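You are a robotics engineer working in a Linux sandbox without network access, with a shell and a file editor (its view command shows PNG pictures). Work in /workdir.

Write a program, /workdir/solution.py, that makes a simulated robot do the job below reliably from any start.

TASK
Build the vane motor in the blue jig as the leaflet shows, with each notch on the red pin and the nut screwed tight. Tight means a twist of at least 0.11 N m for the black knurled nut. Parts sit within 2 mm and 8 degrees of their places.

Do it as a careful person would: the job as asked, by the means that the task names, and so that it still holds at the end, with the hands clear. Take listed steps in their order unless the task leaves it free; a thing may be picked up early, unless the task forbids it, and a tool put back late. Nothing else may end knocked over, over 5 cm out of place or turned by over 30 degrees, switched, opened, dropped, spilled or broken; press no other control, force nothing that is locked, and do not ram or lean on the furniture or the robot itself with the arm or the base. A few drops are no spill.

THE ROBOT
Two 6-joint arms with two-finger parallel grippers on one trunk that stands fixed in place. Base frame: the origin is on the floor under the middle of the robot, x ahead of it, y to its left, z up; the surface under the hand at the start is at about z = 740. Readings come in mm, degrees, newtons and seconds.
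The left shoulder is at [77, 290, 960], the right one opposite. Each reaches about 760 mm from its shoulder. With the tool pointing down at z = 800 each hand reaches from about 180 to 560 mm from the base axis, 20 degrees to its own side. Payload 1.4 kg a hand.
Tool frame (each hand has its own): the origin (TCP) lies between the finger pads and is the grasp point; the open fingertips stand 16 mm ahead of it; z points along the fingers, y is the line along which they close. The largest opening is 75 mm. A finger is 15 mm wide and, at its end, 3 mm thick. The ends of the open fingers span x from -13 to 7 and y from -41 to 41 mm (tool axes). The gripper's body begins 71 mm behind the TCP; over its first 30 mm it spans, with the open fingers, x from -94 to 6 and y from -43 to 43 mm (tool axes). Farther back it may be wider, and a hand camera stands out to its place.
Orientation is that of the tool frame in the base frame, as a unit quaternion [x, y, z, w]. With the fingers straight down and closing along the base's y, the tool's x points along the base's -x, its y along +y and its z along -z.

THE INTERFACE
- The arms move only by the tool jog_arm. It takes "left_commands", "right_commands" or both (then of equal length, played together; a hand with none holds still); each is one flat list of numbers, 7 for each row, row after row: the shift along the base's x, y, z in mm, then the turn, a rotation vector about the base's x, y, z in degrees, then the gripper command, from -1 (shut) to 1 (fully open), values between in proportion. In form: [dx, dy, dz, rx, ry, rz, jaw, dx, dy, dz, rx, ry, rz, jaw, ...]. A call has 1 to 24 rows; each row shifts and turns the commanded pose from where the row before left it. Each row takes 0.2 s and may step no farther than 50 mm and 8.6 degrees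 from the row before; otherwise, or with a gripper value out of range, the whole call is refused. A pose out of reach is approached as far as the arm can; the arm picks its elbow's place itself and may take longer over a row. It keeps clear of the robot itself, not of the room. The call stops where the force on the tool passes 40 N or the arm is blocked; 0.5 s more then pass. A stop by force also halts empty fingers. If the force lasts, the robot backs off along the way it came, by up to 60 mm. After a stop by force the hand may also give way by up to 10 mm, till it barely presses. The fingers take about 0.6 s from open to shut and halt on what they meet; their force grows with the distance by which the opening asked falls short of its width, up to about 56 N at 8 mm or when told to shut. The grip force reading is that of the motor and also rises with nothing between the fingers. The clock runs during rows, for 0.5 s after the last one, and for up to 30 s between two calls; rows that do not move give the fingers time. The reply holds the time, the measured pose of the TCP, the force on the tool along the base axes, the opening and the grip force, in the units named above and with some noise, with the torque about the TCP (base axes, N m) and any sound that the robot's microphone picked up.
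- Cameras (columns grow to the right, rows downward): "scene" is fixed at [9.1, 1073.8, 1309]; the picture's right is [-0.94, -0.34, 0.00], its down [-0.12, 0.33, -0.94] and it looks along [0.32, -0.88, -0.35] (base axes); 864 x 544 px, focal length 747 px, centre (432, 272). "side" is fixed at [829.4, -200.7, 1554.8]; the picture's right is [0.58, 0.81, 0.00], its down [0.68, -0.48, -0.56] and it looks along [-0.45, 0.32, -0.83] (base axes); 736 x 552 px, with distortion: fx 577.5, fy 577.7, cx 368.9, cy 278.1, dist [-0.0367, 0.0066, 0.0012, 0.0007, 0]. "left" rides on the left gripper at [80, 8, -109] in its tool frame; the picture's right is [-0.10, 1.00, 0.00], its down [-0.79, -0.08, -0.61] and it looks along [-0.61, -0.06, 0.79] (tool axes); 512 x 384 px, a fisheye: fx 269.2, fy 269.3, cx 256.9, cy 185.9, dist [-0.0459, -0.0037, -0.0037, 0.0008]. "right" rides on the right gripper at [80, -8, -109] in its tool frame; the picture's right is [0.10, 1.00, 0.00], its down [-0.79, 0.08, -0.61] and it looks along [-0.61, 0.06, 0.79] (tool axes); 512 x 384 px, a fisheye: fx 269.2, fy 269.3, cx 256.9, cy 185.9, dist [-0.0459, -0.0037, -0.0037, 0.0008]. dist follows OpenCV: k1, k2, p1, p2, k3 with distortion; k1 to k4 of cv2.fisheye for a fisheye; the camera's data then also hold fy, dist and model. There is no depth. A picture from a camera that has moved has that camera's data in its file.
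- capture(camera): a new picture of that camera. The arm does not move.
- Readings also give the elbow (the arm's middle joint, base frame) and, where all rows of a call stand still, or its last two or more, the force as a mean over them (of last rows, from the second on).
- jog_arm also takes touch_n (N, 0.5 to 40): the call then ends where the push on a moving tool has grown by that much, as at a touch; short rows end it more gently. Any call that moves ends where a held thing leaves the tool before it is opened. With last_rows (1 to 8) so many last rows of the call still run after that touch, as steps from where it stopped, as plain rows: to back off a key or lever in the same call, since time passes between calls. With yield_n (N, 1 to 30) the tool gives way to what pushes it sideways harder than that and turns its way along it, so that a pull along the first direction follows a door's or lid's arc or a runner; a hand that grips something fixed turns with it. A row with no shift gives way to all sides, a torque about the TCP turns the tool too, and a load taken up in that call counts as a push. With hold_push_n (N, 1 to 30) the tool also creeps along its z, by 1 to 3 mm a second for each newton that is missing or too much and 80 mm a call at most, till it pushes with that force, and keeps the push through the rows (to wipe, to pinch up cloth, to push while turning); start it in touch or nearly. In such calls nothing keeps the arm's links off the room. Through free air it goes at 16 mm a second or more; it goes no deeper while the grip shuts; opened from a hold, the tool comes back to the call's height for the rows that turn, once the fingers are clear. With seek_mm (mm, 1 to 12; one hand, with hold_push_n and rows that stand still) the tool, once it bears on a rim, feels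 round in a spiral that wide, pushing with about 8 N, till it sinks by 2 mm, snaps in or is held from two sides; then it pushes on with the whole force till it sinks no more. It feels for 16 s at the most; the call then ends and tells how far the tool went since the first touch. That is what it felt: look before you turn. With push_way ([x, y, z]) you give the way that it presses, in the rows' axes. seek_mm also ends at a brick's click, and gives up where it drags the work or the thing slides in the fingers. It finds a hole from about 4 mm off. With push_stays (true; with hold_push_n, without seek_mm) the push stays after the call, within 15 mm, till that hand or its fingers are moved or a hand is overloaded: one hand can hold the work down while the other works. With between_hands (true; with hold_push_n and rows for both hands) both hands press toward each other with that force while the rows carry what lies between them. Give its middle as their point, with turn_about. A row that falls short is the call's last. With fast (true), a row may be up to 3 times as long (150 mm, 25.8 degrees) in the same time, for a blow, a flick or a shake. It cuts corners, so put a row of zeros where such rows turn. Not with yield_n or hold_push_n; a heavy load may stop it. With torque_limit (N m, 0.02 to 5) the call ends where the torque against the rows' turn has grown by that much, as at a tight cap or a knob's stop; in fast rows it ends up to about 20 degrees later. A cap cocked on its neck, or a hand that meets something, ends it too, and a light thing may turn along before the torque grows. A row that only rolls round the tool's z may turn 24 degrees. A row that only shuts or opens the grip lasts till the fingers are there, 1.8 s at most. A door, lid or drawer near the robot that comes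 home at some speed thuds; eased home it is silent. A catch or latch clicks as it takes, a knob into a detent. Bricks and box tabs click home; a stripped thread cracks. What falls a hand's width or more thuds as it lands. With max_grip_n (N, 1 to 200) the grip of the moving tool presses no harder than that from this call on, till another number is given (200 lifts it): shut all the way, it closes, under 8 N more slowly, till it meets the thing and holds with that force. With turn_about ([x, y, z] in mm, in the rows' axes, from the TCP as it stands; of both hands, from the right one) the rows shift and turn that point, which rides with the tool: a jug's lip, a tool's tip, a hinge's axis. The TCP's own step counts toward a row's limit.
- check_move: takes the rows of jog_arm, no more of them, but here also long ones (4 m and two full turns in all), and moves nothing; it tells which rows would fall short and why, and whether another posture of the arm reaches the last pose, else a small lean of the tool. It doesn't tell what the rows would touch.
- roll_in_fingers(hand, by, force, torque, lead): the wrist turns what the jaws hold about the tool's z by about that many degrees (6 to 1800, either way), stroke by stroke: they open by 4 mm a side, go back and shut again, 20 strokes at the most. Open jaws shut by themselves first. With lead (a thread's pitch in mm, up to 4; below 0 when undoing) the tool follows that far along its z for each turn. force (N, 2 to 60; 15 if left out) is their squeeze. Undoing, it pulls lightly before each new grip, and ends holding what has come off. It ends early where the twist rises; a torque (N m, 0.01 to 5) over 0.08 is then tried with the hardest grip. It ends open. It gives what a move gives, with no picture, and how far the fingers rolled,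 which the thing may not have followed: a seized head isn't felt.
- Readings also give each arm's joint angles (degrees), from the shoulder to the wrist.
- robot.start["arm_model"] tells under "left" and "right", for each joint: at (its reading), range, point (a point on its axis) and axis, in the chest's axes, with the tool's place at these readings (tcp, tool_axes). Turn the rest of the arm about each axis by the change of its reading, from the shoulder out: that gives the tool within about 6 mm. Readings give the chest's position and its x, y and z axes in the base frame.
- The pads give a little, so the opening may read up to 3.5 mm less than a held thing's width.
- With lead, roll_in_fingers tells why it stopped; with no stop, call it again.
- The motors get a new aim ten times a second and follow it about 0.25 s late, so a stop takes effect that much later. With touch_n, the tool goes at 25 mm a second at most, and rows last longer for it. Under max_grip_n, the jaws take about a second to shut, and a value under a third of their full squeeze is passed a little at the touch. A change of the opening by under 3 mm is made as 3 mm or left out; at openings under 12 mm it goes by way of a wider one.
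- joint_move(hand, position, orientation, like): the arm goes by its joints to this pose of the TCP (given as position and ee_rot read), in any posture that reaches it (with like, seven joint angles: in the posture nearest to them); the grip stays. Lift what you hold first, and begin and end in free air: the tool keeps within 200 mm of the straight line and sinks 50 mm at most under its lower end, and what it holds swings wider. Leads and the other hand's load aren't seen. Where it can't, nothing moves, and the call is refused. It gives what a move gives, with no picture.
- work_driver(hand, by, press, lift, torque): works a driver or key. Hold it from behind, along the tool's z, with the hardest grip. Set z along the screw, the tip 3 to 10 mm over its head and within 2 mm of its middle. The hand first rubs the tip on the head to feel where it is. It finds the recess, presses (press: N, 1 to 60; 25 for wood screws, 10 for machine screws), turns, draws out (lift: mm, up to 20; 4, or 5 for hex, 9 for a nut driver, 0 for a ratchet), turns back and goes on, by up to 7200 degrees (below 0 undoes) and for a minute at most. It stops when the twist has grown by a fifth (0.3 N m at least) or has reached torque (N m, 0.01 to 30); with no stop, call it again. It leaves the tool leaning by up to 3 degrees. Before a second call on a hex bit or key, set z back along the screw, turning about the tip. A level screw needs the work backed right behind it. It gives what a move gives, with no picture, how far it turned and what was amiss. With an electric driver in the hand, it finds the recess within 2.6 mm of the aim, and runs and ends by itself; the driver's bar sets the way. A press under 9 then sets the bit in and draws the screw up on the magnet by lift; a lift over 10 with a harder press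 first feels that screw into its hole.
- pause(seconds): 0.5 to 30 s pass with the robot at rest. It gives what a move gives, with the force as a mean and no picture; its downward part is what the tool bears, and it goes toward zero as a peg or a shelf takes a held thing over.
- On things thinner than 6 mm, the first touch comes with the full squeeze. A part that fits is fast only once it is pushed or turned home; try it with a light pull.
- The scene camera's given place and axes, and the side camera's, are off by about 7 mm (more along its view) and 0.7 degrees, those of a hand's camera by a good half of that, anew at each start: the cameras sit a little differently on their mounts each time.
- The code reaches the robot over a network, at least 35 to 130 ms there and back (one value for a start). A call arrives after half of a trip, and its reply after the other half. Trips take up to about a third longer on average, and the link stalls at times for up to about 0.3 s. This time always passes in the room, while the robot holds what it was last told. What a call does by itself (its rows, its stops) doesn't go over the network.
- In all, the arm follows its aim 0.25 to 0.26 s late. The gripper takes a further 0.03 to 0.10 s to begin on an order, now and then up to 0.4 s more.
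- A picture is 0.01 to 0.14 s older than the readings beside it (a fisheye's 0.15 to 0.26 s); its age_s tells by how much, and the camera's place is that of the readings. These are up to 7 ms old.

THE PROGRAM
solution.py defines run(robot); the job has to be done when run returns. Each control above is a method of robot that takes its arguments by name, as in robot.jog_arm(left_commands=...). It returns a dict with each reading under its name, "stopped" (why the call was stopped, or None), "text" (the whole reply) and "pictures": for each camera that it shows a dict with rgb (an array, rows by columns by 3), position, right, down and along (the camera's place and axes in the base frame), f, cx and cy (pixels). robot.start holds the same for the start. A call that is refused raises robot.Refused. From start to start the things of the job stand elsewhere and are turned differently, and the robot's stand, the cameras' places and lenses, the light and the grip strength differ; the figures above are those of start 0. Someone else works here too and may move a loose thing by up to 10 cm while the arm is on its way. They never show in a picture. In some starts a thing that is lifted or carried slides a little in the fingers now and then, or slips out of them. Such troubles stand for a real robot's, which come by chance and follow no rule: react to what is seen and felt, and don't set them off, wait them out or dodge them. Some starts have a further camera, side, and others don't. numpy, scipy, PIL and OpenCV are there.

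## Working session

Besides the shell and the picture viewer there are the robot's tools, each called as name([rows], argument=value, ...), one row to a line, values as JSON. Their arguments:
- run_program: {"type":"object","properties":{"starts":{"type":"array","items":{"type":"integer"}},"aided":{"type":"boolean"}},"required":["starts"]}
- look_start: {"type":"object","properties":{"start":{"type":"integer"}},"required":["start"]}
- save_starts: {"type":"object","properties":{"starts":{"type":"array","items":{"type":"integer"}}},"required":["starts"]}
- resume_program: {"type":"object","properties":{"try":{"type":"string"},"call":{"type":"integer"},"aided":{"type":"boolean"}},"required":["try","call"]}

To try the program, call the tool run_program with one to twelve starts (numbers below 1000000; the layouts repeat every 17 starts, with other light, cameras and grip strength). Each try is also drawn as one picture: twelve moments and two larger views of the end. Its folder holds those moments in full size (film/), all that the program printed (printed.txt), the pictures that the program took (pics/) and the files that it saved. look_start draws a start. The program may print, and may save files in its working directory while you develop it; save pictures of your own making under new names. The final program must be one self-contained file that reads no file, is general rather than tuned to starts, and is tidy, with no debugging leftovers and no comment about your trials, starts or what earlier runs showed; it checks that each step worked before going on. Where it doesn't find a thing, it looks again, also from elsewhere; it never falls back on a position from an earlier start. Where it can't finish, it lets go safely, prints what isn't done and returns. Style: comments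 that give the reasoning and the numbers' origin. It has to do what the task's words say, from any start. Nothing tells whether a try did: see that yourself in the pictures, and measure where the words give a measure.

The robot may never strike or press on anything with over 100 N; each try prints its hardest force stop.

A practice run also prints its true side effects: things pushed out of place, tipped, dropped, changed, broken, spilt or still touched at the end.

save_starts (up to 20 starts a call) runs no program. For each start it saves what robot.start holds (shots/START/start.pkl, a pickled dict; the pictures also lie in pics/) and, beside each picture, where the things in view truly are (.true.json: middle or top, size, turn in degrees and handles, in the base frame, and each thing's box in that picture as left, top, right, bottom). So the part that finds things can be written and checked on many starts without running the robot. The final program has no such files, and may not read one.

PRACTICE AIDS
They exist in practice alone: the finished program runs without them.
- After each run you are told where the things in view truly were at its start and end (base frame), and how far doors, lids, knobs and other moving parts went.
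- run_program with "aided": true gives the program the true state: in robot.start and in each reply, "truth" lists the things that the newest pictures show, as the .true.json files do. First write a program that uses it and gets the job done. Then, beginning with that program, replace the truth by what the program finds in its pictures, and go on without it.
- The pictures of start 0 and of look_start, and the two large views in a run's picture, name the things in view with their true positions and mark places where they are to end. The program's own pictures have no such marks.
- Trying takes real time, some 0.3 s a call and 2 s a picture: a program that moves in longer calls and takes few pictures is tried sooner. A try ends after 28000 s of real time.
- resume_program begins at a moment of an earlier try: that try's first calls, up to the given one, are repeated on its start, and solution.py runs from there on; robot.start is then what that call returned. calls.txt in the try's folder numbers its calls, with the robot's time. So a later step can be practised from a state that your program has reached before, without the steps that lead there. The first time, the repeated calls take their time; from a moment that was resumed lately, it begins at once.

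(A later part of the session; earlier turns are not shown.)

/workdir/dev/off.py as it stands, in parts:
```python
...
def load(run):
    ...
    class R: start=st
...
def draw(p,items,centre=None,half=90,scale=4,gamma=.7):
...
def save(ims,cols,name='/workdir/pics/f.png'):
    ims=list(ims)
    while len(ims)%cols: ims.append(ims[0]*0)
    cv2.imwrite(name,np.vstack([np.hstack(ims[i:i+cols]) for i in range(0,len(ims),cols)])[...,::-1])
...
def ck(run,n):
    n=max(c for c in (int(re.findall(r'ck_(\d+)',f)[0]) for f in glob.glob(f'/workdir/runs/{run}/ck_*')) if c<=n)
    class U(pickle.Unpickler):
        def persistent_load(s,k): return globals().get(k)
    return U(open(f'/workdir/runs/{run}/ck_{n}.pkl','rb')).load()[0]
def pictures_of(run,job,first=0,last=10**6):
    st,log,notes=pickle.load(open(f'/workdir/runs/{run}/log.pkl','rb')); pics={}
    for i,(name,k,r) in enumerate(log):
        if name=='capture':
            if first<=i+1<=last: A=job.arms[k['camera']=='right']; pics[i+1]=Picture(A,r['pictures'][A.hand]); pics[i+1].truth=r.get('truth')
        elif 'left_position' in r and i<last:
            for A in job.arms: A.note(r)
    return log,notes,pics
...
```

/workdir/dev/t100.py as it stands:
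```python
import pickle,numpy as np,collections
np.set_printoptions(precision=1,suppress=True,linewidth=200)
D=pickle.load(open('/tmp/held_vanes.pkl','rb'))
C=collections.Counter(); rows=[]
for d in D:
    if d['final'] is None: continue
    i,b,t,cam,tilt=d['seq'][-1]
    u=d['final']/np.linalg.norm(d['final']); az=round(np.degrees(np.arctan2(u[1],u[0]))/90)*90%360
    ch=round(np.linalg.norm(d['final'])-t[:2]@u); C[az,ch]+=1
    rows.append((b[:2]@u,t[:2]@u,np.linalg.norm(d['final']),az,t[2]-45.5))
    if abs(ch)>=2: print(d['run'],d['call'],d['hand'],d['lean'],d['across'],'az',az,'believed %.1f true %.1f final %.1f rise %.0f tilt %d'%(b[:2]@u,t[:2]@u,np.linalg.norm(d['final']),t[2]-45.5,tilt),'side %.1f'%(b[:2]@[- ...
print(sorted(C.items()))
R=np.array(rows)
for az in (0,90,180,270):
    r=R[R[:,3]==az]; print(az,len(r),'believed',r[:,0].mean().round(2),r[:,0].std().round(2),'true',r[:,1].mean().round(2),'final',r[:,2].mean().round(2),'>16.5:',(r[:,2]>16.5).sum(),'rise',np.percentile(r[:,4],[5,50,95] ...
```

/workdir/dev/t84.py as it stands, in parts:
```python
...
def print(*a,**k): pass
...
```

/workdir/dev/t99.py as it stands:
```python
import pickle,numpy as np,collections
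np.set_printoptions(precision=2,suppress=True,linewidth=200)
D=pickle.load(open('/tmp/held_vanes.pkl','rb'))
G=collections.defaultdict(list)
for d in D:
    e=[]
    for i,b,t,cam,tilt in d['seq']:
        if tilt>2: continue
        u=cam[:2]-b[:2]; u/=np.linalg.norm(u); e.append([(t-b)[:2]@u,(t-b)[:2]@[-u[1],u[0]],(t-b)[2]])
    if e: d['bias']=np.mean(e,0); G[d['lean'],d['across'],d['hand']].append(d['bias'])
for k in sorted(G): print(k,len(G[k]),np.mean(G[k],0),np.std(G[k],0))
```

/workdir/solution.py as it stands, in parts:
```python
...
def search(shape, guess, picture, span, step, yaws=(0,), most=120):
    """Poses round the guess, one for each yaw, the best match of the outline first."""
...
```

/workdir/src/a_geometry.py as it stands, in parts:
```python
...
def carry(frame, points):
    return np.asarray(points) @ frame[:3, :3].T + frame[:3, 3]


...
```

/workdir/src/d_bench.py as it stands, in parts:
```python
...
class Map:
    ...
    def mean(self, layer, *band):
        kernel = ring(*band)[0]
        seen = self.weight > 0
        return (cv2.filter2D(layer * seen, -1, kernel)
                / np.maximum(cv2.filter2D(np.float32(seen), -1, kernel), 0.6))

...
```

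run_program(starts=[287,288,289,290,291,292,293,294,295,299,302,303], aided=true)

```text
start 287: the program ran to its end; ended at 819 s after 431 calls; force stops 0; side effects: none; picture: runs/052_start287/film.png
truly, at the start (base frame, mm): ball bearing middle [301.0, -20.0, 744.0], turned -74.0 degrees; bronze end plate middle [338.0, 223.0, 745.0], turned -100.0 degrees; ball bearing middle [352.0, -192.0, 744.0], turned -75.0 degrees; bronze end plate middle [512.0, 182.0, 745.0], turned 41.0 degrees; dark motor cylinder middle [325.0, 137.0, 752.0], turned -95.0 degrees; slotted rotor middle [436.0, -112.0, 778.0], turned 30.0 degrees; fibre vane middle [481.0, -21.0, 755.0], turned -78.0 degrees; fibre vane middle [448.0, -28.0, 755.0], turned -78.0 degrees; fibre vane middle [414.0, -35.0, 755.0], turned -78.0 degrees; fibre vane middle [381.0, -42.0, 755.0], turned -78.0 degrees; black knurled nut middle [554.0, -119.0, 748.0], turned -174.0 degrees; nylon parts holder middle [459.0, -25.0, 756.0], turned 102.0 degrees; fine P400 sanding disc middle [540.0, 373.0, 761.0], turned 115.0 degrees; leaflet middle [701.0, -20.0, 873.0], turned -90.0 degrees
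truly, at the end (base frame, mm): ball bearing middle [450.0, 100.0, 765.0], turned 16.0 degrees; bronze end plate middle [450.0, 100.0, 769.0], turned -90.0 degrees; ball bearing middle [450.0, 100.0, 807.0], turned 16.0 degrees; bronze end plate middle [450.0, 100.0, 803.0], turned -89.0 degrees; dark motor cylinder middle [451.0, 100.0, 786.0], turned -90.0 degrees; slotted rotor middle [450.0, 100.0, 786.0], turned -4.0 degrees; fibre vane middle [434.0, 101.0, 785.0], turned 176.0 degrees; fibre vane middle [449.0, 85.0, 785.0], turned -94.0 degrees; fibre vane middle [465.0, 99.0, 785.0], turned -4.0 degrees; fibre vane middle [451.0, 114.0, 785.0], turned 86.0 degrees; black knurled nut middle [450.0, 100.0, 819.0], turned 152.0 degrees; yellow-taped bundle middle [135.0, -480.0, 758.0], turned -179.0 degrees; red-taped bundle middle [65.0, -480.0, 758.0], turned -180.0 degrees; blue tray middle [370.0, 572.0, 771.0], turned -90.0 degrees; fine P400 sanding disc middle [540.0, 373.0, 761.0], turned 115.0 degrees; wooden bar holder middle [553.0, 572.0, 768.0], turned -90.0 degrees
truly, parts that move: brown tube carton left bottom flap turns from 90 (shut) to 0 (open) degrees: 0 at the start, 0 to 0 on the way, 0 at the end
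calls 431 cpu 139

start 288: the program ran to its end; ended at 739 s after 362 calls; force stops 0; side effects: none; picture: runs/052_start288/film.png
truly, at the start (base frame, mm): ball bearing middle [471.0, 80.0, 744.0], turned -60.0 degrees; bronze end plate middle [257.0, 227.0, 745.0], turned -89.0 degrees; ball bearing middle [226.0, 4.0, 744.0], turned -119.0 degrees; bronze end plate middle [341.0, 296.0, 745.0], turned 99.0 degrees; dark motor cylinder middle [476.0, 163.0, 752.0], turned -170.0 degrees; slotted rotor middle [393.0, -97.0, 778.0], turned 179.0 degrees; fibre vane middle [403.0, -14.0, 755.0], turned -81.0 degrees; fibre vane middle [369.0, -19.0, 755.0], turned -81.0 degrees; fibre vane middle [336.0, -24.0, 755.0], turned -81.0 degrees; fibre vane middle [302.0, -29.0, 755.0], turned -81.0 degrees; black knurled nut middle [276.0, 113.0, 748.0], turned 69.0 degrees; nylon parts holder middle [381.0, -17.0, 756.0], turned 99.0 degrees; leaflet middle [635.0, 98.0, 873.0], turned -94.0 degrees; fine P400 sanding disc middle [490.0, 423.0, 761.0], turned 115.0 degrees; yellow-taped bundle middle [85.0, -430.0, 758.0], turned -179.0 degrees
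truly, at the end (base frame, mm): ball bearing middle [400.0, 150.0, 765.0], turned 92.0 degrees; bronze end plate middle [400.0, 150.0, 769.0], turned -90.0 degrees; ball bearing middle [400.0, 150.0, 807.0], turned 53.0 degrees; bronze end plate middle [400.0, 150.0, 803.0], turned -90.0 degrees; dark motor cylinder middle [400.0, 150.0, 786.0], turned -90.0 degrees; slotted rotor middle [400.0, 150.0, 786.0], turned -4.0 degrees; fibre vane middle [383.0, 151.0, 785.0], turned -3.0 degrees; fibre vane middle [401.0, 165.0, 785.0], turned 88.0 degrees; fibre vane middle [414.0, 149.0, 785.0], turned -3.0 degrees; fibre vane middle [399.0, 135.0, 785.0], turned -93.0 degrees; black knurled nut middle [400.0, 150.0, 819.0], turned 155.0 degrees; yellow-taped bundle middle [85.0, -430.0, 758.0], turned -179.0 degrees; fine P400 sanding disc middle [490.0, 423.0, 761.0], turned 115.0 degrees; blue tray middle [320.0, 622.0, 771.0], turned -90.0 degrees; nylon parts holder middle [380.0, -17.0, 756.0], turned 99.0 degrees; medium P240 sanding disc middle [635.0, 419.0, 761.0], turned 95.0 degrees
calls 362 cpu 148

start 289: the program ran to its end; ended at 916 s after 474 calls; force stops 0; side effects: none; picture: runs/052_start289/film.png
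truly, at the start (base frame, mm): ball bearing middle [503.0, -141.0, 744.0], turned -51.0 degrees; bronze end plate middle [451.0, 224.0, 745.0], turned -91.0 degrees; ball bearing middle [331.0, -7.0, 744.0], turned 112.0 degrees; bronze end plate middle [552.0, 177.0, 745.0], turned -141.0 degrees; dark motor cylinder middle [399.0, 75.0, 752.0], turned 69.0 degrees; slotted rotor middle [322.0, 137.0, 778.0], turned -178.0 degrees; fibre vane middle [543.0, -56.0, 755.0], turned -102.0 degrees; fibre vane middle [510.0, -49.0, 755.0], turned -102.0 degrees; fibre vane middle [477.0, -42.0, 755.0], turned -102.0 degrees; fibre vane middle [443.0, -35.0, 755.0], turned -102.0 degrees; black knurled nut middle [581.0, -177.0, 748.0], turned 7.0 degrees; blue tray middle [420.0, 572.0, 771.0], turned -90.0 degrees; nylon parts holder middle [522.0, -52.0, 756.0], turned 78.0 degrees; fine P400 sanding disc middle [590.0, 373.0, 761.0], turned 115.0 degrees; wooden bar holder middle [603.0, 572.0, 768.0], turned -90.0 degrees; yellow-taped bundle middle [185.0, -480.0, 758.0], turned -179.0 degrees
truly, at the end (base frame, mm): ball bearing middle [500.0, 100.0, 807.0], turned 38.0 degrees; bronze end plate middle [500.0, 100.0, 769.0], turned -90.0 degrees; ball bearing middle [500.0, 100.0, 765.0], turned -159.0 degrees; bronze end plate middle [500.0, 100.0, 803.0], turned -92.0 degrees; dark motor cylinder middle [500.0, 100.0, 786.0], turned -90.0 degrees; slotted rotor middle [500.0, 100.0, 786.0], turned -94.0 degrees; fibre vane middle [499.0, 84.0, 785.0], turned -93.0 degrees; fibre vane middle [485.0, 101.0, 785.0], turned 177.0 degrees; fibre vane middle [501.0, 115.0, 785.0], turned -94.0 degrees; fibre vane middle [515.0, 99.0, 785.0], turned -3.0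 degrees; black knurled nut middle [500.0, 100.0, 819.0], turned 93.0 degrees; yellow-taped bundle middle [185.0, -480.0, 758.0], turned -179.0 degrees; red-taped bundle middle [115.0, -480.0, 758.0], turned -180.0 degrees; blue-taped bundle middle [45.0, -480.0, 758.0], turned 179.0 degrees; blue tray middle [420.0, 572.0, 771.0], turned -90.0 degrees; fine P400 sanding disc middle [590.0, 373.0, 761.0], turned 115.0 degrees
calls 474 cpu 177

start 290: the program ran to its end; ended at 980 s after 452 calls; force stops 0; side effects: none; picture: runs/052_start290/film.png
truly, at the start (base frame, mm): ball bearing middle [322.0, -99.0, 744.0], turned -117.0 degrees; bronze end plate middle [358.0, 225.0, 745.0], turned -86.0 degrees; ball bearing middle [454.0, -171.0, 744.0], turned 55.0 degrees; bronze end plate middle [586.0, 159.0, 745.0], turned -17.0 degrees; dark motor cylinder middle [395.0, 93.0, 752.0], turned -53.0 degrees; slotted rotor middle [578.0, -128.0, 778.0], turned 1.0 degrees; fibre vane middle [525.0, -29.0, 755.0], turned -91.0 degrees; fibre vane middle [491.0, -29.0, 755.0], turned -91.0 degrees; fibre vane middle [457.0, -28.0, 755.0], turned -91.0 degrees; fibre vane middle [423.0, -27.0, 755.0], turned -91.0 degrees; black knurled nut middle [495.0, 192.0, 748.0], turned 79.0 degrees; blue tray middle [420.0, 572.0, 771.0], turned -90.0 degrees; nylon parts holder middle [503.0, -29.0, 756.0], turned 89.0 degrees; yellow-taped bundle middle [185.0, -480.0, 758.0], turned -179.0 degrees; fine P400 sanding disc middle [590.0, 373.0, 761.0], turned 115.0 degrees; wooden bar holder middle [603.0, 572.0, 768.0], turned -90.0 degrees
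truly, at the end (base frame, mm): ball bearing middle [500.0, 100.0, 765.0], turned 88.0 degrees; bronze end plate middle [500.0, 100.0, 769.0], turned -90.0 degrees; ball bearing middle [500.0, 100.0, 807.0], turned 142.0 degrees; bronze end plate middle [500.0, 100.0, 803.0], turned -89.0 degrees; dark motor cylinder middle [499.0, 101.0, 786.0], turned -90.0 degrees; slotted rotor middle [500.0, 100.0, 786.0], turned -4.0 degrees; fibre vane middle [499.0, 85.0, 785.0], turned -94.0 degrees; fibre vane middle [483.0, 102.0, 785.0], turned 176.0 degrees; fibre vane middle [516.0, 99.0, 785.0], turned -4.0 degrees; fibre vane middle [501.0, 115.0, 785.0], turned 86.0 degrees; black knurled nut middle [500.0, 100.0, 819.0], turned -152.0 degrees; yellow-taped bundle middle [185.0, -480.0, 758.0], turned -179.0 degrees; red-taped bundle middle [115.0, -480.0, 758.0], turned -180.0 degrees; blue-taped bundle middle [45.0, -480.0, 758.0], turned 179.0 degrees; blue tray middle [420.0, 572.0, 771.0], turned -90.0 degrees; fine P400 sanding disc middle [590.0, 373.0, 761.0], turned 115.0 degrees
truly, parts that move: brown tube carton front bottom flap turns from 90 (shut) to 0 (open) degrees: 0 at the start, 0 to 0 on the way, 0 at the end
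calls 452 cpu 167

start 291: the program ran to its end; ended at 921 s after 489 calls; force stops 0; side effects: none; picture: runs/052_start291/film.png
truly, at the start (base frame, mm): ball bearing middle [606.0, -93.0, 744.0], turned 19.0 degrees; bronze end plate middle [458.0, 66.0, 745.0], turned -85.0 degrees; ball bearing middle [370.0, -82.0, 744.0], turned -81.0 degrees; bronze end plate middle [595.0, 93.0, 745.0], turned -5.0 degrees; dark motor cylinder middle [571.0, 9.0, 752.0], turned 49.0 degrees; slotted rotor middle [380.0, 1.0, 778.0], turned 178.0 degrees; fibre vane middle [495.0, -202.0, 755.0], turned -109.0 degrees; fibre vane middle [463.0, -190.0, 755.0], turned -109.0 degrees; fibre vane middle [431.0, -179.0, 755.0], turned -109.0 degrees; fibre vane middle [399.0, -168.0, 755.0], turned -109.0 degrees; black knurled nut middle [487.0, -297.0, 748.0], turned 28.0 degrees; blue tray middle [420.0, 422.0, 771.0], turned -90.0 degrees; nylon parts holder middle [475.0, -194.0, 756.0], turned 71.0 degrees; wooden bar holder middle [603.0, 422.0, 768.0], turned -90.0 degrees; fine P400 sanding disc middle [590.0, 223.0, 761.0], turned 115.0 degrees; yellow-taped bundle middle [185.0, -630.0, 758.0], turned -179.0 degrees
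truly, at the end (base frame, mm): ball bearing middle [500.0, -50.0, 807.0], turned 115.0 degrees; bronze end plate middle [500.0, -50.0, 769.0], turned -91.0 degrees; ball bearing middle [500.0, -50.0, 765.0], turned -8.0 degrees; bronze end plate middle [500.0, -50.0, 803.0], turned -90.0 degrees; dark motor cylinder middle [501.0, -50.0, 786.0], turned -90.0 degrees; slotted rotor middle [500.0, -50.0, 786.0], turned -94.0 degrees; fibre vane middle [499.0, -65.0, 785.0], turned 86.0 degrees; fibre vane middle [485.0, -49.0, 785.0], turned 176.0 degrees; fibre vane middle [516.0, -51.0, 785.0], turned 176.0 degrees; fibre vane middle [501.0, -35.0, 785.0], turned -94.0 degrees; black knurled nut middle [500.0, -50.0, 819.0], turned -168.0 degrees; blue tray middle [420.0, 422.0, 771.0], turned -90.0 degrees; nylon parts holder middle [474.0, -194.0, 756.0], turned 71.0 degrees; yellow-taped bundle middle [185.0, -630.0, 758.0], turned -179.0 degrees; red-taped bundle middle [115.0, -630.0, 758.0], turned -180.0 degrees; fine P400 sanding disc middle [590.0, 223.0, 761.0], turned 115.0 degrees
calls 489 cpu 167

start 292: the program ran to its end; ended at 910 s after 440 calls; force stops 0; side effects: none; picture: runs/052_start292/film.png
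truly, at the start (base frame, mm): ball bearing middle [430.0, -280.0, 744.0], turned 125.0 degrees; bronze end plate middle [443.0, 110.0, 745.0], turned -68.0 degrees; ball bearing middle [545.0, 40.0, 744.0], turned -153.0 degrees; bronze end plate middle [527.0, 127.0, 745.0], turned -89.0 degrees; dark motor cylinder middle [376.0, -5.0, 752.0], turned -25.0 degrees; slotted rotor middle [296.0, -176.0, 778.0], turned -91.0 degrees; fibre vane middle [454.0, -170.0, 755.0], turned -88.0 degrees; fibre vane middle [420.0, -172.0, 755.0], turned -88.0 degrees; fibre vane middle [386.0, -173.0, 755.0], turned -88.0 degrees; fibre vane middle [352.0, -174.0, 755.0], turned -88.0 degrees; black knurled nut middle [272.0, -35.0, 748.0], turned 94.0 degrees; blue tray middle [370.0, 472.0, 771.0], turned -90.0 degrees; nylon parts holder middle [432.0, -171.0, 756.0], turned 92.0 degrees; wooden bar holder middle [553.0, 472.0, 768.0], turned -90.0 degrees; fine P400 sanding disc middle [540.0, 273.0, 761.0], turned 115.0 degrees; yellow-taped bundle middle [135.0, -580.0, 758.0], turned -179.0 degrees
truly, at the end (base frame, mm): ball bearing middle [450.0, 0.0, 765.0], turned -144.0 degrees; bronze end plate middle [450.0, 0.0, 769.0], turned -90.0 degrees; ball bearing middle [450.0, 0.0, 807.0], turned -64.0 degrees; bronze end plate middle [450.0, 0.0, 803.0], turned -89.0 degrees; dark motor cylinder middle [451.0, 0.0, 786.0], turned -90.0 degrees; slotted rotor middle [450.0, 0.0, 786.0], turned -94.0 degrees; fibre vane middle [449.0, -14.0, 785.0], turned 86.0 degrees; fibre vane middle [466.0, -2.0, 785.0], turned 176.0 degrees; fibre vane middle [435.0, 1.0, 785.0], turned 176.0 degrees; fibre vane middle [451.0, 16.0, 785.0], turned -94.0 degrees; black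 knurled nut middle [450.0, 0.0, 819.0], turned -179.0 degrees; blue tray middle [370.0, 472.0, 771.0], turned -90.0 degrees; nylon parts holder middle [432.0, -171.0, 756.0], turned 92.0 degrees; yellow-taped bundle middle [135.0, -580.0, 758.0], turned -179.0 degrees; fine P400 sanding disc middle [540.0, 273.0, 761.0], turned 115.0 degrees; red-taped bundle middle [65.0, -580.0, 758.0], turned -180.0 degrees
calls 440 cpu 143

start 293: the program ran to its end; ended at 786 s after 387 calls; force stops 0; side effects: none; picture: runs/052_start293/film.png
truly, at the start (base frame, mm): ball bearing middle [433.0, 141.0, 744.0], turned -159.0 degrees; bronze end plate middle [339.0, 217.0, 745.0], turned -75.0 degrees; ball bearing middle [319.0, -101.0, 744.0], turned 79.0 degrees; bronze end plate middle [438.0, 221.0, 745.0], turned -95.0 degrees; dark motor cylinder middle [193.0, 15.0, 752.0], turned -112.0 degrees; slotted rotor middle [246.0, 108.0, 778.0], turned -23.0 degrees; fibre vane middle [369.0, -33.0, 755.0], turned -97.0 degrees; fibre vane middle [335.0, -29.0, 755.0], turned -97.0 degrees; fibre vane middle [301.0, -24.0, 755.0], turned -97.0 degrees; fibre vane middle [267.0, -20.0, 755.0], turned -97.0 degrees; black knurled nut middle [256.0, -117.0, 748.0], turned -57.0 degrees; nylon parts holder middle [347.0, -30.0, 756.0], turned 83.0 degrees; fine P400 sanding disc middle [440.0, 373.0, 761.0], turned 115.0 degrees; leaflet middle [597.0, 3.0, 873.0], turned -91.0 degrees; medium P240 sanding disc middle [585.0, 369.0, 761.0], turned 95.0 degrees
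truly, at the end (base frame, mm): ball bearing middle [350.0, 100.0, 765.0], turned -21.0 degrees; bronze end plate middle [350.0, 100.0, 769.0], turned -90.0 degrees; ball bearing middle [350.0, 100.0, 807.0], turned 174.0 degrees; bronze end plate middle [350.0, 100.0, 803.0], turned -91.0 degrees; dark motor cylinder middle [350.0, 100.0, 786.0], turned -92.0 degrees; slotted rotor middle [350.0, 100.0, 786.0], turned -4.0 degrees; fibre vane middle [364.0, 99.0, 785.0], turned -4.0 degrees; fibre vane middle [349.0, 85.0, 785.0], turned -94.0 degrees; fibre vane middle [334.0, 101.0, 785.0], turned -4.0 degrees; fibre vane middle [351.0, 115.0, 785.0], turned -95.0 degrees; black knurled nut middle [350.0, 100.0, 819.0], turned 30.0 degrees; fine P400 sanding disc middle [440.0, 373.0, 761.0], turned 115.0 degrees; blue tray middle [270.0, 572.0, 771.0], turned -90.0 degrees; yellow-taped bundle middle [35.0, -480.0, 758.0], turned -179.0 degrees; wooden bar holder middle [453.0, 572.0, 768.0], turned -90.0 degrees; medium P240 sanding disc middle [585.0, 369.0, 761.0], turned 95.0 degrees
calls 387 cpu 158

start 294: the program ran to its end; ended at 796 s after 395 calls; force stops 0; side effects: none; picture: runs/052_start294/film.png
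truly, at the start (base frame, mm): ball bearing middle [287.0, -116.0, 744.0], turned -13.0 degrees; bronze end plate middle [238.0, 113.0, 745.0], turned -105.0 degrees; ball bearing middle [279.0, -53.0, 744.0], turned 36.0 degrees; bronze end plate middle [324.0, 98.0, 745.0], turned 91.0 degrees; dark motor cylinder middle [466.0, 198.0, 752.0], turned 36.0 degrees; slotted rotor middle [459.0, -118.0, 778.0], turned -125.0 degrees; fibre vane middle [454.0, -12.0, 755.0], turned -76.0 degrees; fibre vane middle [421.0, -20.0, 755.0], turned -76.0 degrees; fibre vane middle [389.0, -28.0, 755.0], turned -76.0 degrees; fibre vane middle [356.0, -37.0, 755.0], turned -76.0 degrees; black knurled nut middle [421.0, -213.0, 748.0], turned -34.0 degrees; nylon parts holder middle [433.0, -17.0, 756.0], turned 104.0 degrees; leaflet middle [651.0, -18.0, 873.0], turned -89.0 degrees; fine P400 sanding disc middle [490.0, 373.0, 761.0], turned 115.0 degrees
truly, at the end (base frame, mm): ball bearing middle [400.0, 100.0, 807.0], turned 74.0 degrees; bronze end plate middle [400.0, 100.0, 769.0], turned -89.0 degrees; ball bearing middle [400.0, 100.0, 765.0], turned 126.0 degrees; bronze end plate middle [400.0, 100.0, 803.0], turned -90.0 degrees; dark motor cylinder middle [399.0, 100.0, 786.0], turned -90.0 degrees; slotted rotor middle [400.0, 100.0, 786.0], turned -94.0 degrees; fibre vane middle [384.0, 101.0, 785.0], turned -4.0 degrees; fibre vane middle [415.0, 99.0, 785.0], turned -4.0 degrees; fibre vane middle [399.0, 84.0, 785.0], turned -93.0 degrees; fibre vane middle [401.0, 116.0, 785.0], turned 86.0 degrees; black knurled nut middle [400.0, 100.0, 819.0], turned 52.0 degrees; yellow-taped bundle middle [85.0, -480.0, 758.0], turned -179.0 degrees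; fine P400 sanding disc middle [490.0, 373.0, 761.0], turned 115.0 degrees; blue tray middle [320.0, 572.0, 771.0], turned -90.0 degrees; wooden bar holder middle [503.0, 572.0, 768.0], turned -90.0 degrees; medium P240 sanding disc middle [635.0, 369.0, 761.0], turned 95.0 degrees
calls 395 cpu 150

start 295: the program ran to its end; ended at 979 s after 490 calls; force stops 0; side effects: none; picture: runs/052_start295/film.png
truly, at the start (base frame, mm): ball bearing middle [396.0, -180.0, 744.0], turned -59.0 degrees; bronze end plate middle [478.0, 164.0, 745.0], turned -105.0 degrees; ball bearing middle [591.0, 12.0, 744.0], turned -156.0 degrees; bronze end plate middle [591.0, 98.0, 745.0], turned 57.0 degrees; dark motor cylinder middle [308.0, 115.0, 752.0], turned 87.0 degrees; slotted rotor middle [486.0, -214.0, 778.0], turned -144.0 degrees; fibre vane middle [458.0, -73.0, 755.0], turned -96.0 degrees; fibre vane middle [424.0, -69.0, 755.0], turned -96.0 degrees; fibre vane middle [390.0, -65.0, 755.0], turned -96.0 degrees; fibre vane middle [357.0, -61.0, 755.0], turned -96.0 degrees; black knurled nut middle [421.0, 96.0, 748.0], turned 16.0 degrees; nylon parts holder middle [436.0, -70.0, 756.0], turned 84.0 degrees; fine P400 sanding disc middle [590.0, 323.0, 761.0], turned 115.0 degrees; blue tray middle [420.0, 522.0, 771.0], turned -90.0 degrees
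truly, at the end (base frame, mm): ball bearing middle [500.0, 50.0, 765.0], turned -123.0 degrees; bronze end plate middle [500.0, 50.0, 769.0], turned -90.0 degrees; ball bearing middle [500.0, 50.0, 807.0], turned -64.0 degrees; bronze end plate middle [500.0, 50.0, 803.0], turned -89.0 degrees; dark motor cylinder middle [501.0, 50.0, 786.0], turned -88.0 degrees; slotted rotor middle [500.0, 50.0, 786.0], turned -94.0 degrees; fibre vane middle [485.0, 52.0, 785.0], turned 176.0 degrees; fibre vane middle [515.0, 49.0, 785.0], turned -4.0 degrees; fibre vane middle [499.0, 34.0, 785.0], turned -94.0 degrees; fibre vane middle [501.0, 65.0, 785.0], turned 85.0 degrees; black knurled nut middle [500.0, 50.0, 819.0], turned 151.0 degrees; yellow-taped bundle middle [185.0, -530.0, 758.0], turned -179.0 degrees; red-taped bundle middle [115.0, -530.0, 758.0], turned -180.0 degrees; blue tray middle [420.0, 522.0, 771.0], turned -90.0 degrees; blue-taped bundle middle [45.0, -530.0, 758.0], turned 179.0 degrees; fine P400 sanding disc middle [590.0, 323.0, 761.0], turned 115.0 degrees
calls 490 cpu 176

start 299: the program ran to its end; ended at 1026 s after 593 calls; force stops 0; side effects: none; picture: runs/052_start299/film.png
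truly, at the start (base frame, mm): ball bearing middle [366.0, -233.0, 744.0], turned 49.0 degrees; bronze end plate middle [357.0, 114.0, 745.0], turned -83.0 degrees; ball bearing middle [585.0, -80.0, 744.0], turned -138.0 degrees; bronze end plate middle [562.0, 148.0, 745.0], turned 40.0 degrees; dark motor cylinder middle [421.0, -5.0, 752.0], turned -96.0 degrees; slotted rotor middle [561.0, -187.0, 778.0], turned -176.0 degrees; fibre vane middle [442.0, -122.0, 755.0], turned -81.0 degrees; fibre vane middle [408.0, -127.0, 755.0], turned -81.0 degrees; fibre vane middle [375.0, -133.0, 755.0], turned -81.0 degrees; fibre vane middle [341.0, -138.0, 755.0], turned -81.0 degrees; black knurled nut middle [312.0, -35.0, 748.0], turned -88.0 degrees; nylon parts holder middle [420.0, -125.0, 756.0], turned 99.0 degrees
truly, at the end (base frame, mm): ball bearing middle [500.0, 0.0, 765.0], turned 10.0 degrees; bronze end plate middle [500.0, 0.0, 769.0], turned -90.0 degrees; ball bearing middle [500.0, 0.0, 807.0], turned -153.0 degrees; bronze end plate middle [500.0, 0.0, 803.0], turned -89.0 degrees; dark motor cylinder middle [500.0, 0.0, 786.0], turned -90.0 degrees; slotted rotor middle [500.0, 0.0, 786.0], turned -94.0 degrees; fibre vane middle [499.0, -14.0, 785.0], turned 86.0 degrees; fibre vane middle [501.0, 15.0, 785.0], turned -93.0 degrees; fibre vane middle [515.0, -1.0, 785.0], turned 176.0 degrees; fibre vane middle [484.0, 1.0, 785.0], turned -4.0 degrees; black knurled nut middle [500.0, 0.0, 819.0], turned 27.0 degrees; blue tray middle [420.0, 472.0, 771.0], turned -90.0 degrees; yellow-taped bundle middle [185.0, -580.0, 758.0], turned -179.0 degrees; red-taped bundle middle [115.0, -580.0, 758.0], turned -180.0 degrees; nylon parts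 holder middle [420.0, -125.0, 756.0], turned 99.0 degrees; blue-taped bundle middle [45.0, -580.0, 758.0], turned 179.0 degrees
calls 593 cpu 169

start 302: the program ran to its end; ended at 730 s after 346 calls; force stops 0; side effects: none; picture: runs/052_start302/film.png
truly, at the start (base frame, mm): ball bearing middle [284.0, 2.0, 744.0], turned 87.0 degrees; bronze end plate middle [397.0, 245.0, 745.0], turned -79.0 degrees; ball bearing middle [527.0, 96.0, 744.0], turned -107.0 degrees; bronze end plate middle [540.0, 275.0, 745.0], turned -90.0 degrees; dark motor cylinder middle [331.0, 142.0, 752.0], turned 61.0 degrees; slotted rotor middle [501.0, 274.0, 778.0], turned 125.0 degrees; fibre vane middle [456.0, 31.0, 755.0], turned -89.0 degrees; fibre vane middle [422.0, 31.0, 755.0], turned -89.0 degrees; fibre vane middle [388.0, 31.0, 755.0], turned -89.0 degrees; fibre vane middle [354.0, 30.0, 755.0], turned -89.0 degrees; black knurled nut middle [538.0, 151.0, 748.0], turned -71.0 degrees; nylon parts holder middle [434.0, 31.0, 756.0], turned 91.0 degrees; fine P400 sanding disc middle [540.0, 423.0, 761.0], turned 115.0 degrees; blue tray middle [370.0, 622.0, 771.0], turned -90.0 degrees; yellow-taped bundle middle [135.0, -430.0, 758.0], turned -179.0 degrees; leaflet middle [692.0, 90.0, 873.0], turned -88.0 degrees
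truly, at the end (base frame, mm): ball bearing middle [450.0, 150.0, 765.0], turned 178.0 degrees; bronze end plate middle [450.0, 150.0, 769.0], turned -91.0 degrees; ball bearing middle [450.0, 150.0, 807.0], turned 38.0 degrees; bronze end plate middle [450.0, 150.0, 803.0], turned -90.0 degrees; dark motor cylinder middle [449.0, 150.0, 786.0], turned -90.0 degrees; slotted rotor middle [450.0, 150.0, 786.0], turned 176.0 degrees; fibre vane middle [434.0, 151.0, 785.0], turned -4.0 degrees; fibre vane middle [465.0, 149.0, 785.0], turned -4.0 degrees; fibre vane middle [449.0, 135.0, 785.0], turned -94.0 degrees; fibre vane middle [451.0, 165.0, 785.0], turned 86.0 degrees; black knurled nut middle [450.0, 150.0, 819.0], turned 63.0 degrees; yellow-taped bundle middle [135.0, -430.0, 758.0], turned -179.0 degrees; red-taped bundle middle [65.0, -430.0, 758.0], turned -180.0 degrees; fine P400 sanding disc middle [540.0, 423.0, 761.0], turned 115.0 degrees; blue tray middle [370.0, 622.0, 771.0], turned -90.0 degrees; nylon parts holder middle [433.0, 31.0, 756.0], turned 91.0 degrees
truly, parts that move: brown tube carton left wall turns from 90 (shut) to 0 (open) degrees: 2 at the start, 2 to 2 on the way, 2 at the end
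calls 346 cpu 141

start 303: the program ran to its end; ended at 877 s after 478 calls; force stops 0; side effects: none; picture: runs/052_start303/film.png
truly, at the start (base frame, mm): ball bearing middle [597.0, 179.0, 744.0], turned -121.0 degrees; bronze end plate middle [352.0, 271.0, 745.0], turned -86.0 degrees; ball bearing middle [339.0, 17.0, 744.0], turned -105.0 degrees; bronze end plate middle [557.0, 274.0, 745.0], turned -85.0 degrees; dark motor cylinder middle [391.0, 164.0, 752.0], turned -112.0 degrees; slotted rotor middle [525.0, 201.0, 778.0], turned 169.0 degrees; fibre vane middle [525.0, -4.0, 755.0], turned -74.0 degrees; fibre vane middle [492.0, -13.0, 755.0], turned -74.0 degrees; fibre vane middle [459.0, -22.0, 755.0], turned -74.0 degrees; fibre vane middle [427.0, -31.0, 755.0], turned -74.0 degrees; black knurled nut middle [568.0, -125.0, 748.0], turned 11.0 degrees; nylon parts holder middle [504.0, -10.0, 756.0], turned 106.0 degrees; yellow-taped bundle middle [185.0, -430.0, 758.0], turned -179.0 degrees; red-taped bundle middle [115.0, -430.0, 758.0], turned -180.0 degrees
truly, at the end (base frame, mm): ball bearing middle [500.0, 150.0, 807.0], turned -39.0 degrees; bronze end plate middle [500.0, 150.0, 769.0], turned -91.0 degrees; ball bearing middle [500.0, 150.0, 765.0], turned -16.0 degrees; bronze end plate middle [500.0, 150.0, 803.0], turned -89.0 degrees; dark motor cylinder middle [501.0, 150.0, 786.0], turned -90.0 degrees; slotted rotor middle [500.0, 150.0, 786.0], turned 176.0 degrees; fibre vane middle [501.0, 165.0, 785.0], turned -93.0 degrees; fibre vane middle [484.0, 151.0, 785.0], turned -3.0 degrees; fibre vane middle [515.0, 149.0, 785.0], turned -4.0 degrees; fibre vane middle [499.0, 135.0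, 785.0], turned -94.0 degrees; black knurled nut middle [500.0, 150.0, 819.0], turned 98.0 degrees; yellow-taped bundle middle [185.0, -430.0, 758.0], turned -179.0 degrees; red-taped bundle middle [115.0, -430.0, 758.0], turned -180.0 degrees; blue-taped bundle middle [45.0, -430.0, 758.0], turned 179.0 degrees; blue tray middle [420.0, 622.0, 771.0], turned -90.0 degrees; fine P400 sanding disc middle [590.0, 423.0, 761.0], turned 115.0 degrees
calls 478 cpu 151
```

```bash
cd /workdir
grep -h "Trying\|Not done" runs/052*/trace.txt | cut -c1-110 | sort | uniq -c
python3 dev/t98.py 052 && python3 dev/t99.py && python3 dev/t100.py
cat > dev/t103.py <<'E'
"""each vane's true radius after release, before the nut is turned, and at the end"""
import re,glob,sys,numpy as np,pickle,collections
C=[collections.Counter() for _ in range(3)]
for run in sorted(r for a in sys.argv[1:] for r in glob.glob('runs/'+a+'*')):
    try: T=open(run+'/trace.txt').read(); s,log,notes=pickle.load(open(run+'/log.pkl','rb'))
    except: continue
    m=re.search(r'== spanner call (\d+)',T); u=re.search(r'== upper plate call (\d+)',T)
    if not m: continue
    axis=None; hist=collections.defaultdict(list)
    for i,(n,k,r) in enumerate(log):
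        for t in r.get('truth') or []:
            if 'rotor' in t['name'] and t['centre'][2]==786: axis=np.array(t['centre'][:2])
            if 'vane' in t['name'] and t['centre'][2] in (785,786) and axis is not None and t['tilt']<5:
                d=np.array(t['centre'][:2])-axis
                if np.hypot(*d)<22: hist[round(np.degrees(np.arctan2(d[1],d[0]))/90)%4].append((i,np.hypot(*d)))
    out=[]
    for k in sorted(hist):
        h=hist[k]; v=[h[0][1],[r for i,r in h if i<=int(m[1])][-1],h[-1][1]]
        for c,x in zip(C,v): c[round(x)]+=1
        out.append('%d: %.0f %.0f %.0f'%(k*90,*v))
    print(run[5:],' | '.join(out))
    del log
for c in C: print(sorted(c.items()))
E
python3 dev/t103.py 052
```

```text
      1 Trying again, because the bearing is not where it was.
      1 Trying again, because the cylinder is not where it was.
      1 Trying again, because the left arm fell short: stopped in row 6 (left hand): the held thing left the tool; the
48
(-8, 6.0, 'right') 3 [0.09 0.   0.  ] [0.11 0.1  0.59]
(0, 3.0, 'left') 14 [ 0.3   0.03 -0.04] [0.24 0.22 0.89]
(0, 6.0, 'right') 1 [ 0.27  0.24 -0.78] [0. 0. 0.]
(8, 3.0, 'right') 1 [0.4  0.01 0.71] [0. 0. 0.]
(8, 6.0, 'left') 5 [-0.08 -0.22  0.02] [0.33 0.29 0.86]
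(16, 6.0, 'left') 4 [-0.29 -0.31 -0.63] [0.22 0.19 0.45]
(16, 6.0, 'right') 4 [-0.04  0.16 -0.1 ] [0.25 0.11 0.36]
(24, -5.0, 'left') 4 [-0.02 -0.04 -0.04] [0.22 0.29 0.44]
(24, -5.0, 'right') 2 [ 0.05  0.47 -0.12] [0.26 0.1  0.02]
(24, -3.0, 'left') 2 [-1.14 -0.18 -0.52] [0.19 0.   1.18]
(24, 6.0, 'right') 1 [-0.56  0.13 -0.43] [0. 0. 0.]
(30, -5.0, 'left') 1 [-0.24 -0.18  0.35] [0. 0. 0.]
(30, -5.0, 'right') 2 [ 0.12  0.41 -0.4 ] [0.08 0.16 0.09]
(36, -5.0, 'right') 2 [ 0.6  -0.31  0.19] [0.09 0.09 0.64]
(36, -3.0, 'right') 2 [-0.14  0.13 -0.37] [0.04 0.01 0.23]
052_start288 167 left 0 3.0 az 90 believed 14.6 true 14.0 final 16.0 rise 18 tilt 1 side 0.4 3
052_start288 187 left 24 -5.0 az 180 believed 15.5 true 15.0 final 17.0 rise 14 tilt 1 side -0.6 7
052_start290 178 right 36 -3.0 az 180 believed 15.5 true 15.0 final 17.0 rise 16 tilt 0 side -0.9 3
052_start291 191 right 16 6.0 az 0 believed 14.0 true 14.0 final 16.0 rise 18 tilt 1 side -0.0 5
052_start292 125 right 16 6.0 az 0 believed 14.4 true 14.0 final 17.0 rise 16 tilt 1 side 0.4 4
052_start299 203 left 24 -3.0 az 90 believed 15.4 true 14.0 final 16.0 rise 12 tilt 1 side 0.2 18
[((0, -1), 2), ((0, 0), 8), ((0, 2), 1), ((0, 3), 1), ((90, 0), 6), ((90, 1), 4), ((90, 2), 2), ((180, -1), 4), ((180, 0), 4), ((180, 1), 2), ((180, 2), 2), ((270, -1), 3), ((270, 0), 8), ((270, 1), 1)]
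0 12 believed 14.3 0.26 true 14.41 final 14.67 >16.5: 1 rise [15.1 16.5 18.9]
90 12 believed 14.89 0.29 true 14.34 final 15.01 >16.5: 0 rise [13.6 16.5 17.9]
180 12 believed 15.44 0.25 true 15.42 final 15.59 >16.5: 2 rise [15.1 17.5 18.9]
270 12 believed 15.18 0.42 true 15.26 final 15.11 >16.5: 0 rise [14.2 16.5 18.9]
052_start287 0: 14 14 15 | 90: 14 14 14 | 180: 16 16 16 | 270: 15 15 15
052_start288 0: 14 14 14 | 90: 16 16 15 | 180: 17 17 17 | 270: 15 15 15
052_start289 0: 14 14 15 | 90: 14 14 15 | 180: 15 15 15 | 270: 16 16 16
052_start290 0: 15 15 16 | 90: 15 15 15 | 180: 17 17 17 | 270: 15 15 15
052_start291 0: 16 16 16 | 90: 15 15 15 | 180: 15 15 15 | 270: 15 14 15
052_start292 0: 17 17 16 | 90: 15 15 16 | 180: 15 15 15 | 270: 14 15 14
052_start293 0: 14 14 14 | 90: 15 15 15 | 180: 16 16 16 | 270: 15 15 15
052_start294 0: 14 15 15 | 90: 16 16 16 | 180: 16 16 16 | 270: 16 16 16
052_start295 0: 14 15 15 | 90: 15 15 15 | 180: 14 15 15 | 270: 16 16 16
052_start299 0: 15 15 15 | 90: 16 16 15 | 180: 14 15 16 | 270: 14 15 14
052_start302 0: 14 14 15 | 90: 14 15 15 | 180: 16 16 16 | 270: 15 15 15
052_start303 0: 15 15 15 | 90: 15 15 15 | 180: 16 16 16 | 270: 15 15 15
[(14, 14), (15, 19), (16, 12), (17, 3)]
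[(14, 8), (15, 25), (16, 12), (17, 3)]
[(14, 5), (15, 27), (16, 14), (17, 2)]
```

```bash
cd /workdir && for x in 288:167 288:187 290:178 291:191 292:125 299:203; do r=${x%:*}; c=${x#*:}; awk -v p="== vane call $c " 'index($0,p)==1{f=1;print;next} /^==/{f=0} f' runs/052_start$r/trace.txt | grep -E "^==|  peck|  lower|  true|  over" | tail -7 | cut -c1-130; echo; done; python3 - <<'E'
import re,glob,collections
C=collections.Counter()
for f in glob.glob('/workdir/runs/052*/trace.txt'):
    for b in open(f).read().split('\n== '):
        if b.startswith('vane call'): C[b.count('  true [')]+=1
print(C)
E
```

```text
== vane call 167 left (0, 3)  cost 1.3 at [350. -11.] to [375. 175. 774.] yaws [-79, 91]
  over 23.3 [-0.6  0.4 26.6 -0.1  0.2  0.2] [0. 0.]  
  peck [-0.5 -1.  17.2 -1.3  0.2  0.1] [-1.3, 0.0, 1.7]
  true [ 0.1 -0.4 17.1 -1.2  0.3 -0.5]

  peck [-0.7  0.2 23.6  0.1 -1.1 -0. ] [-2.6, 1.2, 5.4]
  over 23.3 [-0.7 -0.  23.7  0.1 -1.1 -0.1] [ 0.25 -0.75]  
  peck [-0.8  0.5 23.7  0.2 -1.1  0. ] [-3.4, 2.0, 3.7]
  over 23.3 [-1.   0.4 23.6  0.3 -1.   0.1] [ 0.25 -0.75]  
  peck [ 0.8 -0.8 20.4  0.1 -1.6  0.1] [0.4, -1.5, 1.3]
  lower [ 0.7  0.5 16.8  0.4 -0.1  0.3] [3.6, -0.6, -0.8]
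  true [ 0.5 -0.3 15.   0.4 -0.2  0.8]

== vane call 178 right (36, -3)  cost 5.4 at [497. -24.] to [489. 107. 774.] yaws [89, 1]
  over 23.3 [ 1.9  2.  30.8  0.5 -0.4 -0.3] [0. 0.]  
  peck [-0.6 -0.3 20.6 -0.5  0.5  0. ] [-3.1, -4.0, 0.4]
  lower [ 0.6 -0.3 16.2 -0.1  0.1  0. ] [4.1, 6.4, -0.8]
  true [ 0.   0.7 15.8 -0.3  0.1 -0.1]

== vane call 191 right (16, 6)  cost 3.1 at [ 428. -183.] to [511. -53. 774.] yaws [71, 0]
  over 23.3 [-1.2  0.2 26.1 -0.3  0.1  0.2] [0. 0.]  
  peck [-0.4 -1.1 18.6 -0.6  0.4  0. ] [-2.4, -1.4, 1.5]
  true [-0.8 -0.  18.8 -0.6  0.3  0.3]
  true [ 1.   0.3 18.2 -0.6 -0.1 -0.4]
  true [-0.5  0.  17.3 -0.6  0.3  0.4]

== vane call 125 right (16, 6)  cost 2.9 at [ 422. -170.] to [464.   4. 774.] yaws [93, 1]
  over 23.3 [ 1.9  0.  31.  -0.1 -0.3  0.2] [0. 0.]  
  peck [-0.2 -0.9 18.7 -0.5  0.7 -0.2] [-2.3, -2.0, 0.8]
  over 18.7 [-0.4 -0.2 19.5 -0.2  0.5 -0.2] [0.  0.5]  
  peck [ 0.1 -0.3 15.9 -0.1  0.6 -0.1] [-7.3, -5.0, -0.3]
  true [-0.4  0.1 16.3 -0.2  0.6 -0.3]

  peck [-1.5  1.1 24.4  0.3  0.4 -0.2] [-3.6, 2.2, 3.7]
  over 23.3 [-1.4  1.1 24.4  0.4  0.4  0.3] [ 1.   -0.25]  
  peck [ 1.7  0.7 16.6  0.4 -0.7  0.1] [-4.3, 2.9, 1.0]
  true [ 2.3 -0.2 16.   0.4 -0.8 -2. ]
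  true [ 1.5 -0.5 15.2  0.7 -0.5 -0.7]
  true [ 1.5 -0.5 14.   0.9 -0.4 -0.2]
  true [ 1.5 -0.2 13.9  1.1 -0.2  1.2]

Counter({1: 28, 2: 12, 4: 4, 3: 4})
```

```bash
cd /workdir && python3 dev/t98.py 03 04 05 && cat > dev/t104.py <<'E'
"""what goes with a kick at release"""
import pickle,numpy as np,re,collections
np.set_printoptions(precision=2,suppress=True,linewidth=200)
D=pickle.load(open('/tmp/held_vanes.pkl','rb')); R=[]
for d in D:
    if d['final'] is None: continue
    T=open('runs/'+d['run']+'/trace.txt').read(); b=T.split('== vane call %d '%d['call'])[1].split('\n== ')[0]
    L=re.findall(r'  (peck|lower|true) \[([^\]]*)\]',b); m=np.array(L[-1][1].split(),float); how=[k for k,_ in L if k!='true'][-1]
    if sum(k=='true' for k,_ in L)>1: how='true'
    i,bb,t,cam,tilt=d['seq'][-1]; u=d['final']/np.linalg.norm(d['final']); az=round(np.degrees(np.arctan2(u[1],u[0]))/90)*90%360
    R.append(dict(new=d['run']>'052',az=az,ch=np.linalg.norm(d['final'])-t[:2]@u,true=t[:2]@u,bel=bb[:2]@u,side=abs(m[1]),roll=abs(m[3]),pitch=abs(m[4]),yaw=abs(m[5]),rise=t[2]-45.5,how=how,across=d['across'],lean=d['lean'],hand=d['hand']))
def show(name,key,rows=R):
    G=collections.defaultdict(list)
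    for r in rows: G[key(r)].append(r['ch'])
    print(name,' | '.join('%s n%d %.2f k%d'%(k,len(v),np.mean(v),(np.array(v)>1.5).sum()) for k,v in sorted(G.items())))
free=[r for r in R if r['az']!=90 and r['true']<15.6]
print(len(R),len(free))
show('az',lambda r:r['az'],free); show('new',lambda r:r['new'],free); show('how',lambda r:r['how'],free); show('across',lambda r:r['across'],free); show('lean',lambda r:r['lean'],free)
show('true',lambda r:round(r['true']),[r for r in R if r['az']!=90]); show('bel',lambda r:int(np.clip(r['bel']*2,27,32))/2,free)
show('side',lambda r:min(int(r['side']/.4),3),free); show('roll',lambda r:min(int(r['roll']/.4),3),free); show('pitch',lambda r:min(int(r['pitch']/.4),3),free); show('yaw',lambda r:min(int(r['yaw']/.4),3),free)
show('rise',lambda r:int(np.clip(r['rise'],13,20)/2)*2,free); show('hand',lambda r:r['hand'],free)
E
python3 dev/t104.py
```

```text
337
337 157
az 0 n80 0.17 k4 | 180 n17 0.42 k2 | 270 n60 0.06 k1
new False n131 0.13 k3 | True n26 0.28 k4
how lower n44 0.17 k3 | peck n103 0.14 k3 | true n10 0.21 k1
across -5.0 n13 0.16 k1 | -3.0 n2 1.50 k1 | 3.0 n50 0.09 k1 | 6.0 n92 0.16 k4
lean -8 n9 0.12 k0 | 0 n58 0.06 k1 | 8 n32 0.19 k2 | 16 n37 0.19 k2 | 24 n14 0.36 k1 | 30 n4 -0.50 k0 | 36 n3 1.02 k1
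true 14 n99 0.17 k4 | 15 n58 0.11 k3 | 16 n55 -0.14 k0 | 17 n34 0.03 k1 | 18 n7 0.58 k0
bel 13.5 n21 0.19 k1 | 14.0 n56 0.17 k3 | 14.5 n50 0.05 k1 | 15.0 n24 0.34 k2 | 15.5 n3 0.00 k0 | 16.0 n3 0.00 k0
side 0 n65 0.25 k5 | 1 n39 0.19 k2 | 2 n37 0.03 k0 | 3 n16 -0.05 k0
roll 0 n72 0.27 k5 | 1 n58 0.04 k2 | 2 n27 0.08 k0
pitch 0 n73 0.17 k5 | 1 n46 0.18 k2 | 2 n36 0.09 k0 | 3 n2 0.00 k0
yaw 0 n146 0.14 k5 | 1 n9 0.23 k1 | 2 n2 1.00 k1
rise 12 n9 0.02 k0 | 14 n29 0.21 k3 | 16 n68 0.06 k2 | 18 n45 0.27 k2 | 20 n6 0.17 k0
hand left n117 0.10 k4 | right n40 0.30 k3
```

```bash
cd /workdir && cat > dev/t105.py <<'E'
exec(open('/workdir/dev/off.py').read())
ims=[]
for run,call in (('052_start288',187),('052_start290',178),('052_start292',125),('052_start287',None),('052_start294',None),('052_start303',None)):
    st,log,notes=pickle.load(open(f'/workdir/runs/{run}/log.pkl','rb'))
    P=[n[1] for n in notes if n[0]=='placed' and n[2]=='vane']
    i=min(p for p in P if p>call) if call else P[-1]
    job=ck(run,i); _,_,pics=pictures_of(run,job,i,i); p=pics[i]
    jig=p.camera@next(n[3] for n in notes if n[0]=='jig' and n[1]==i)
    ims.append(draw(p,[],carry(jig,[0,0,57]),half=50,scale=4))
save(ims,3)
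E
python3 dev/t105.py
```

```text
(no output)
```

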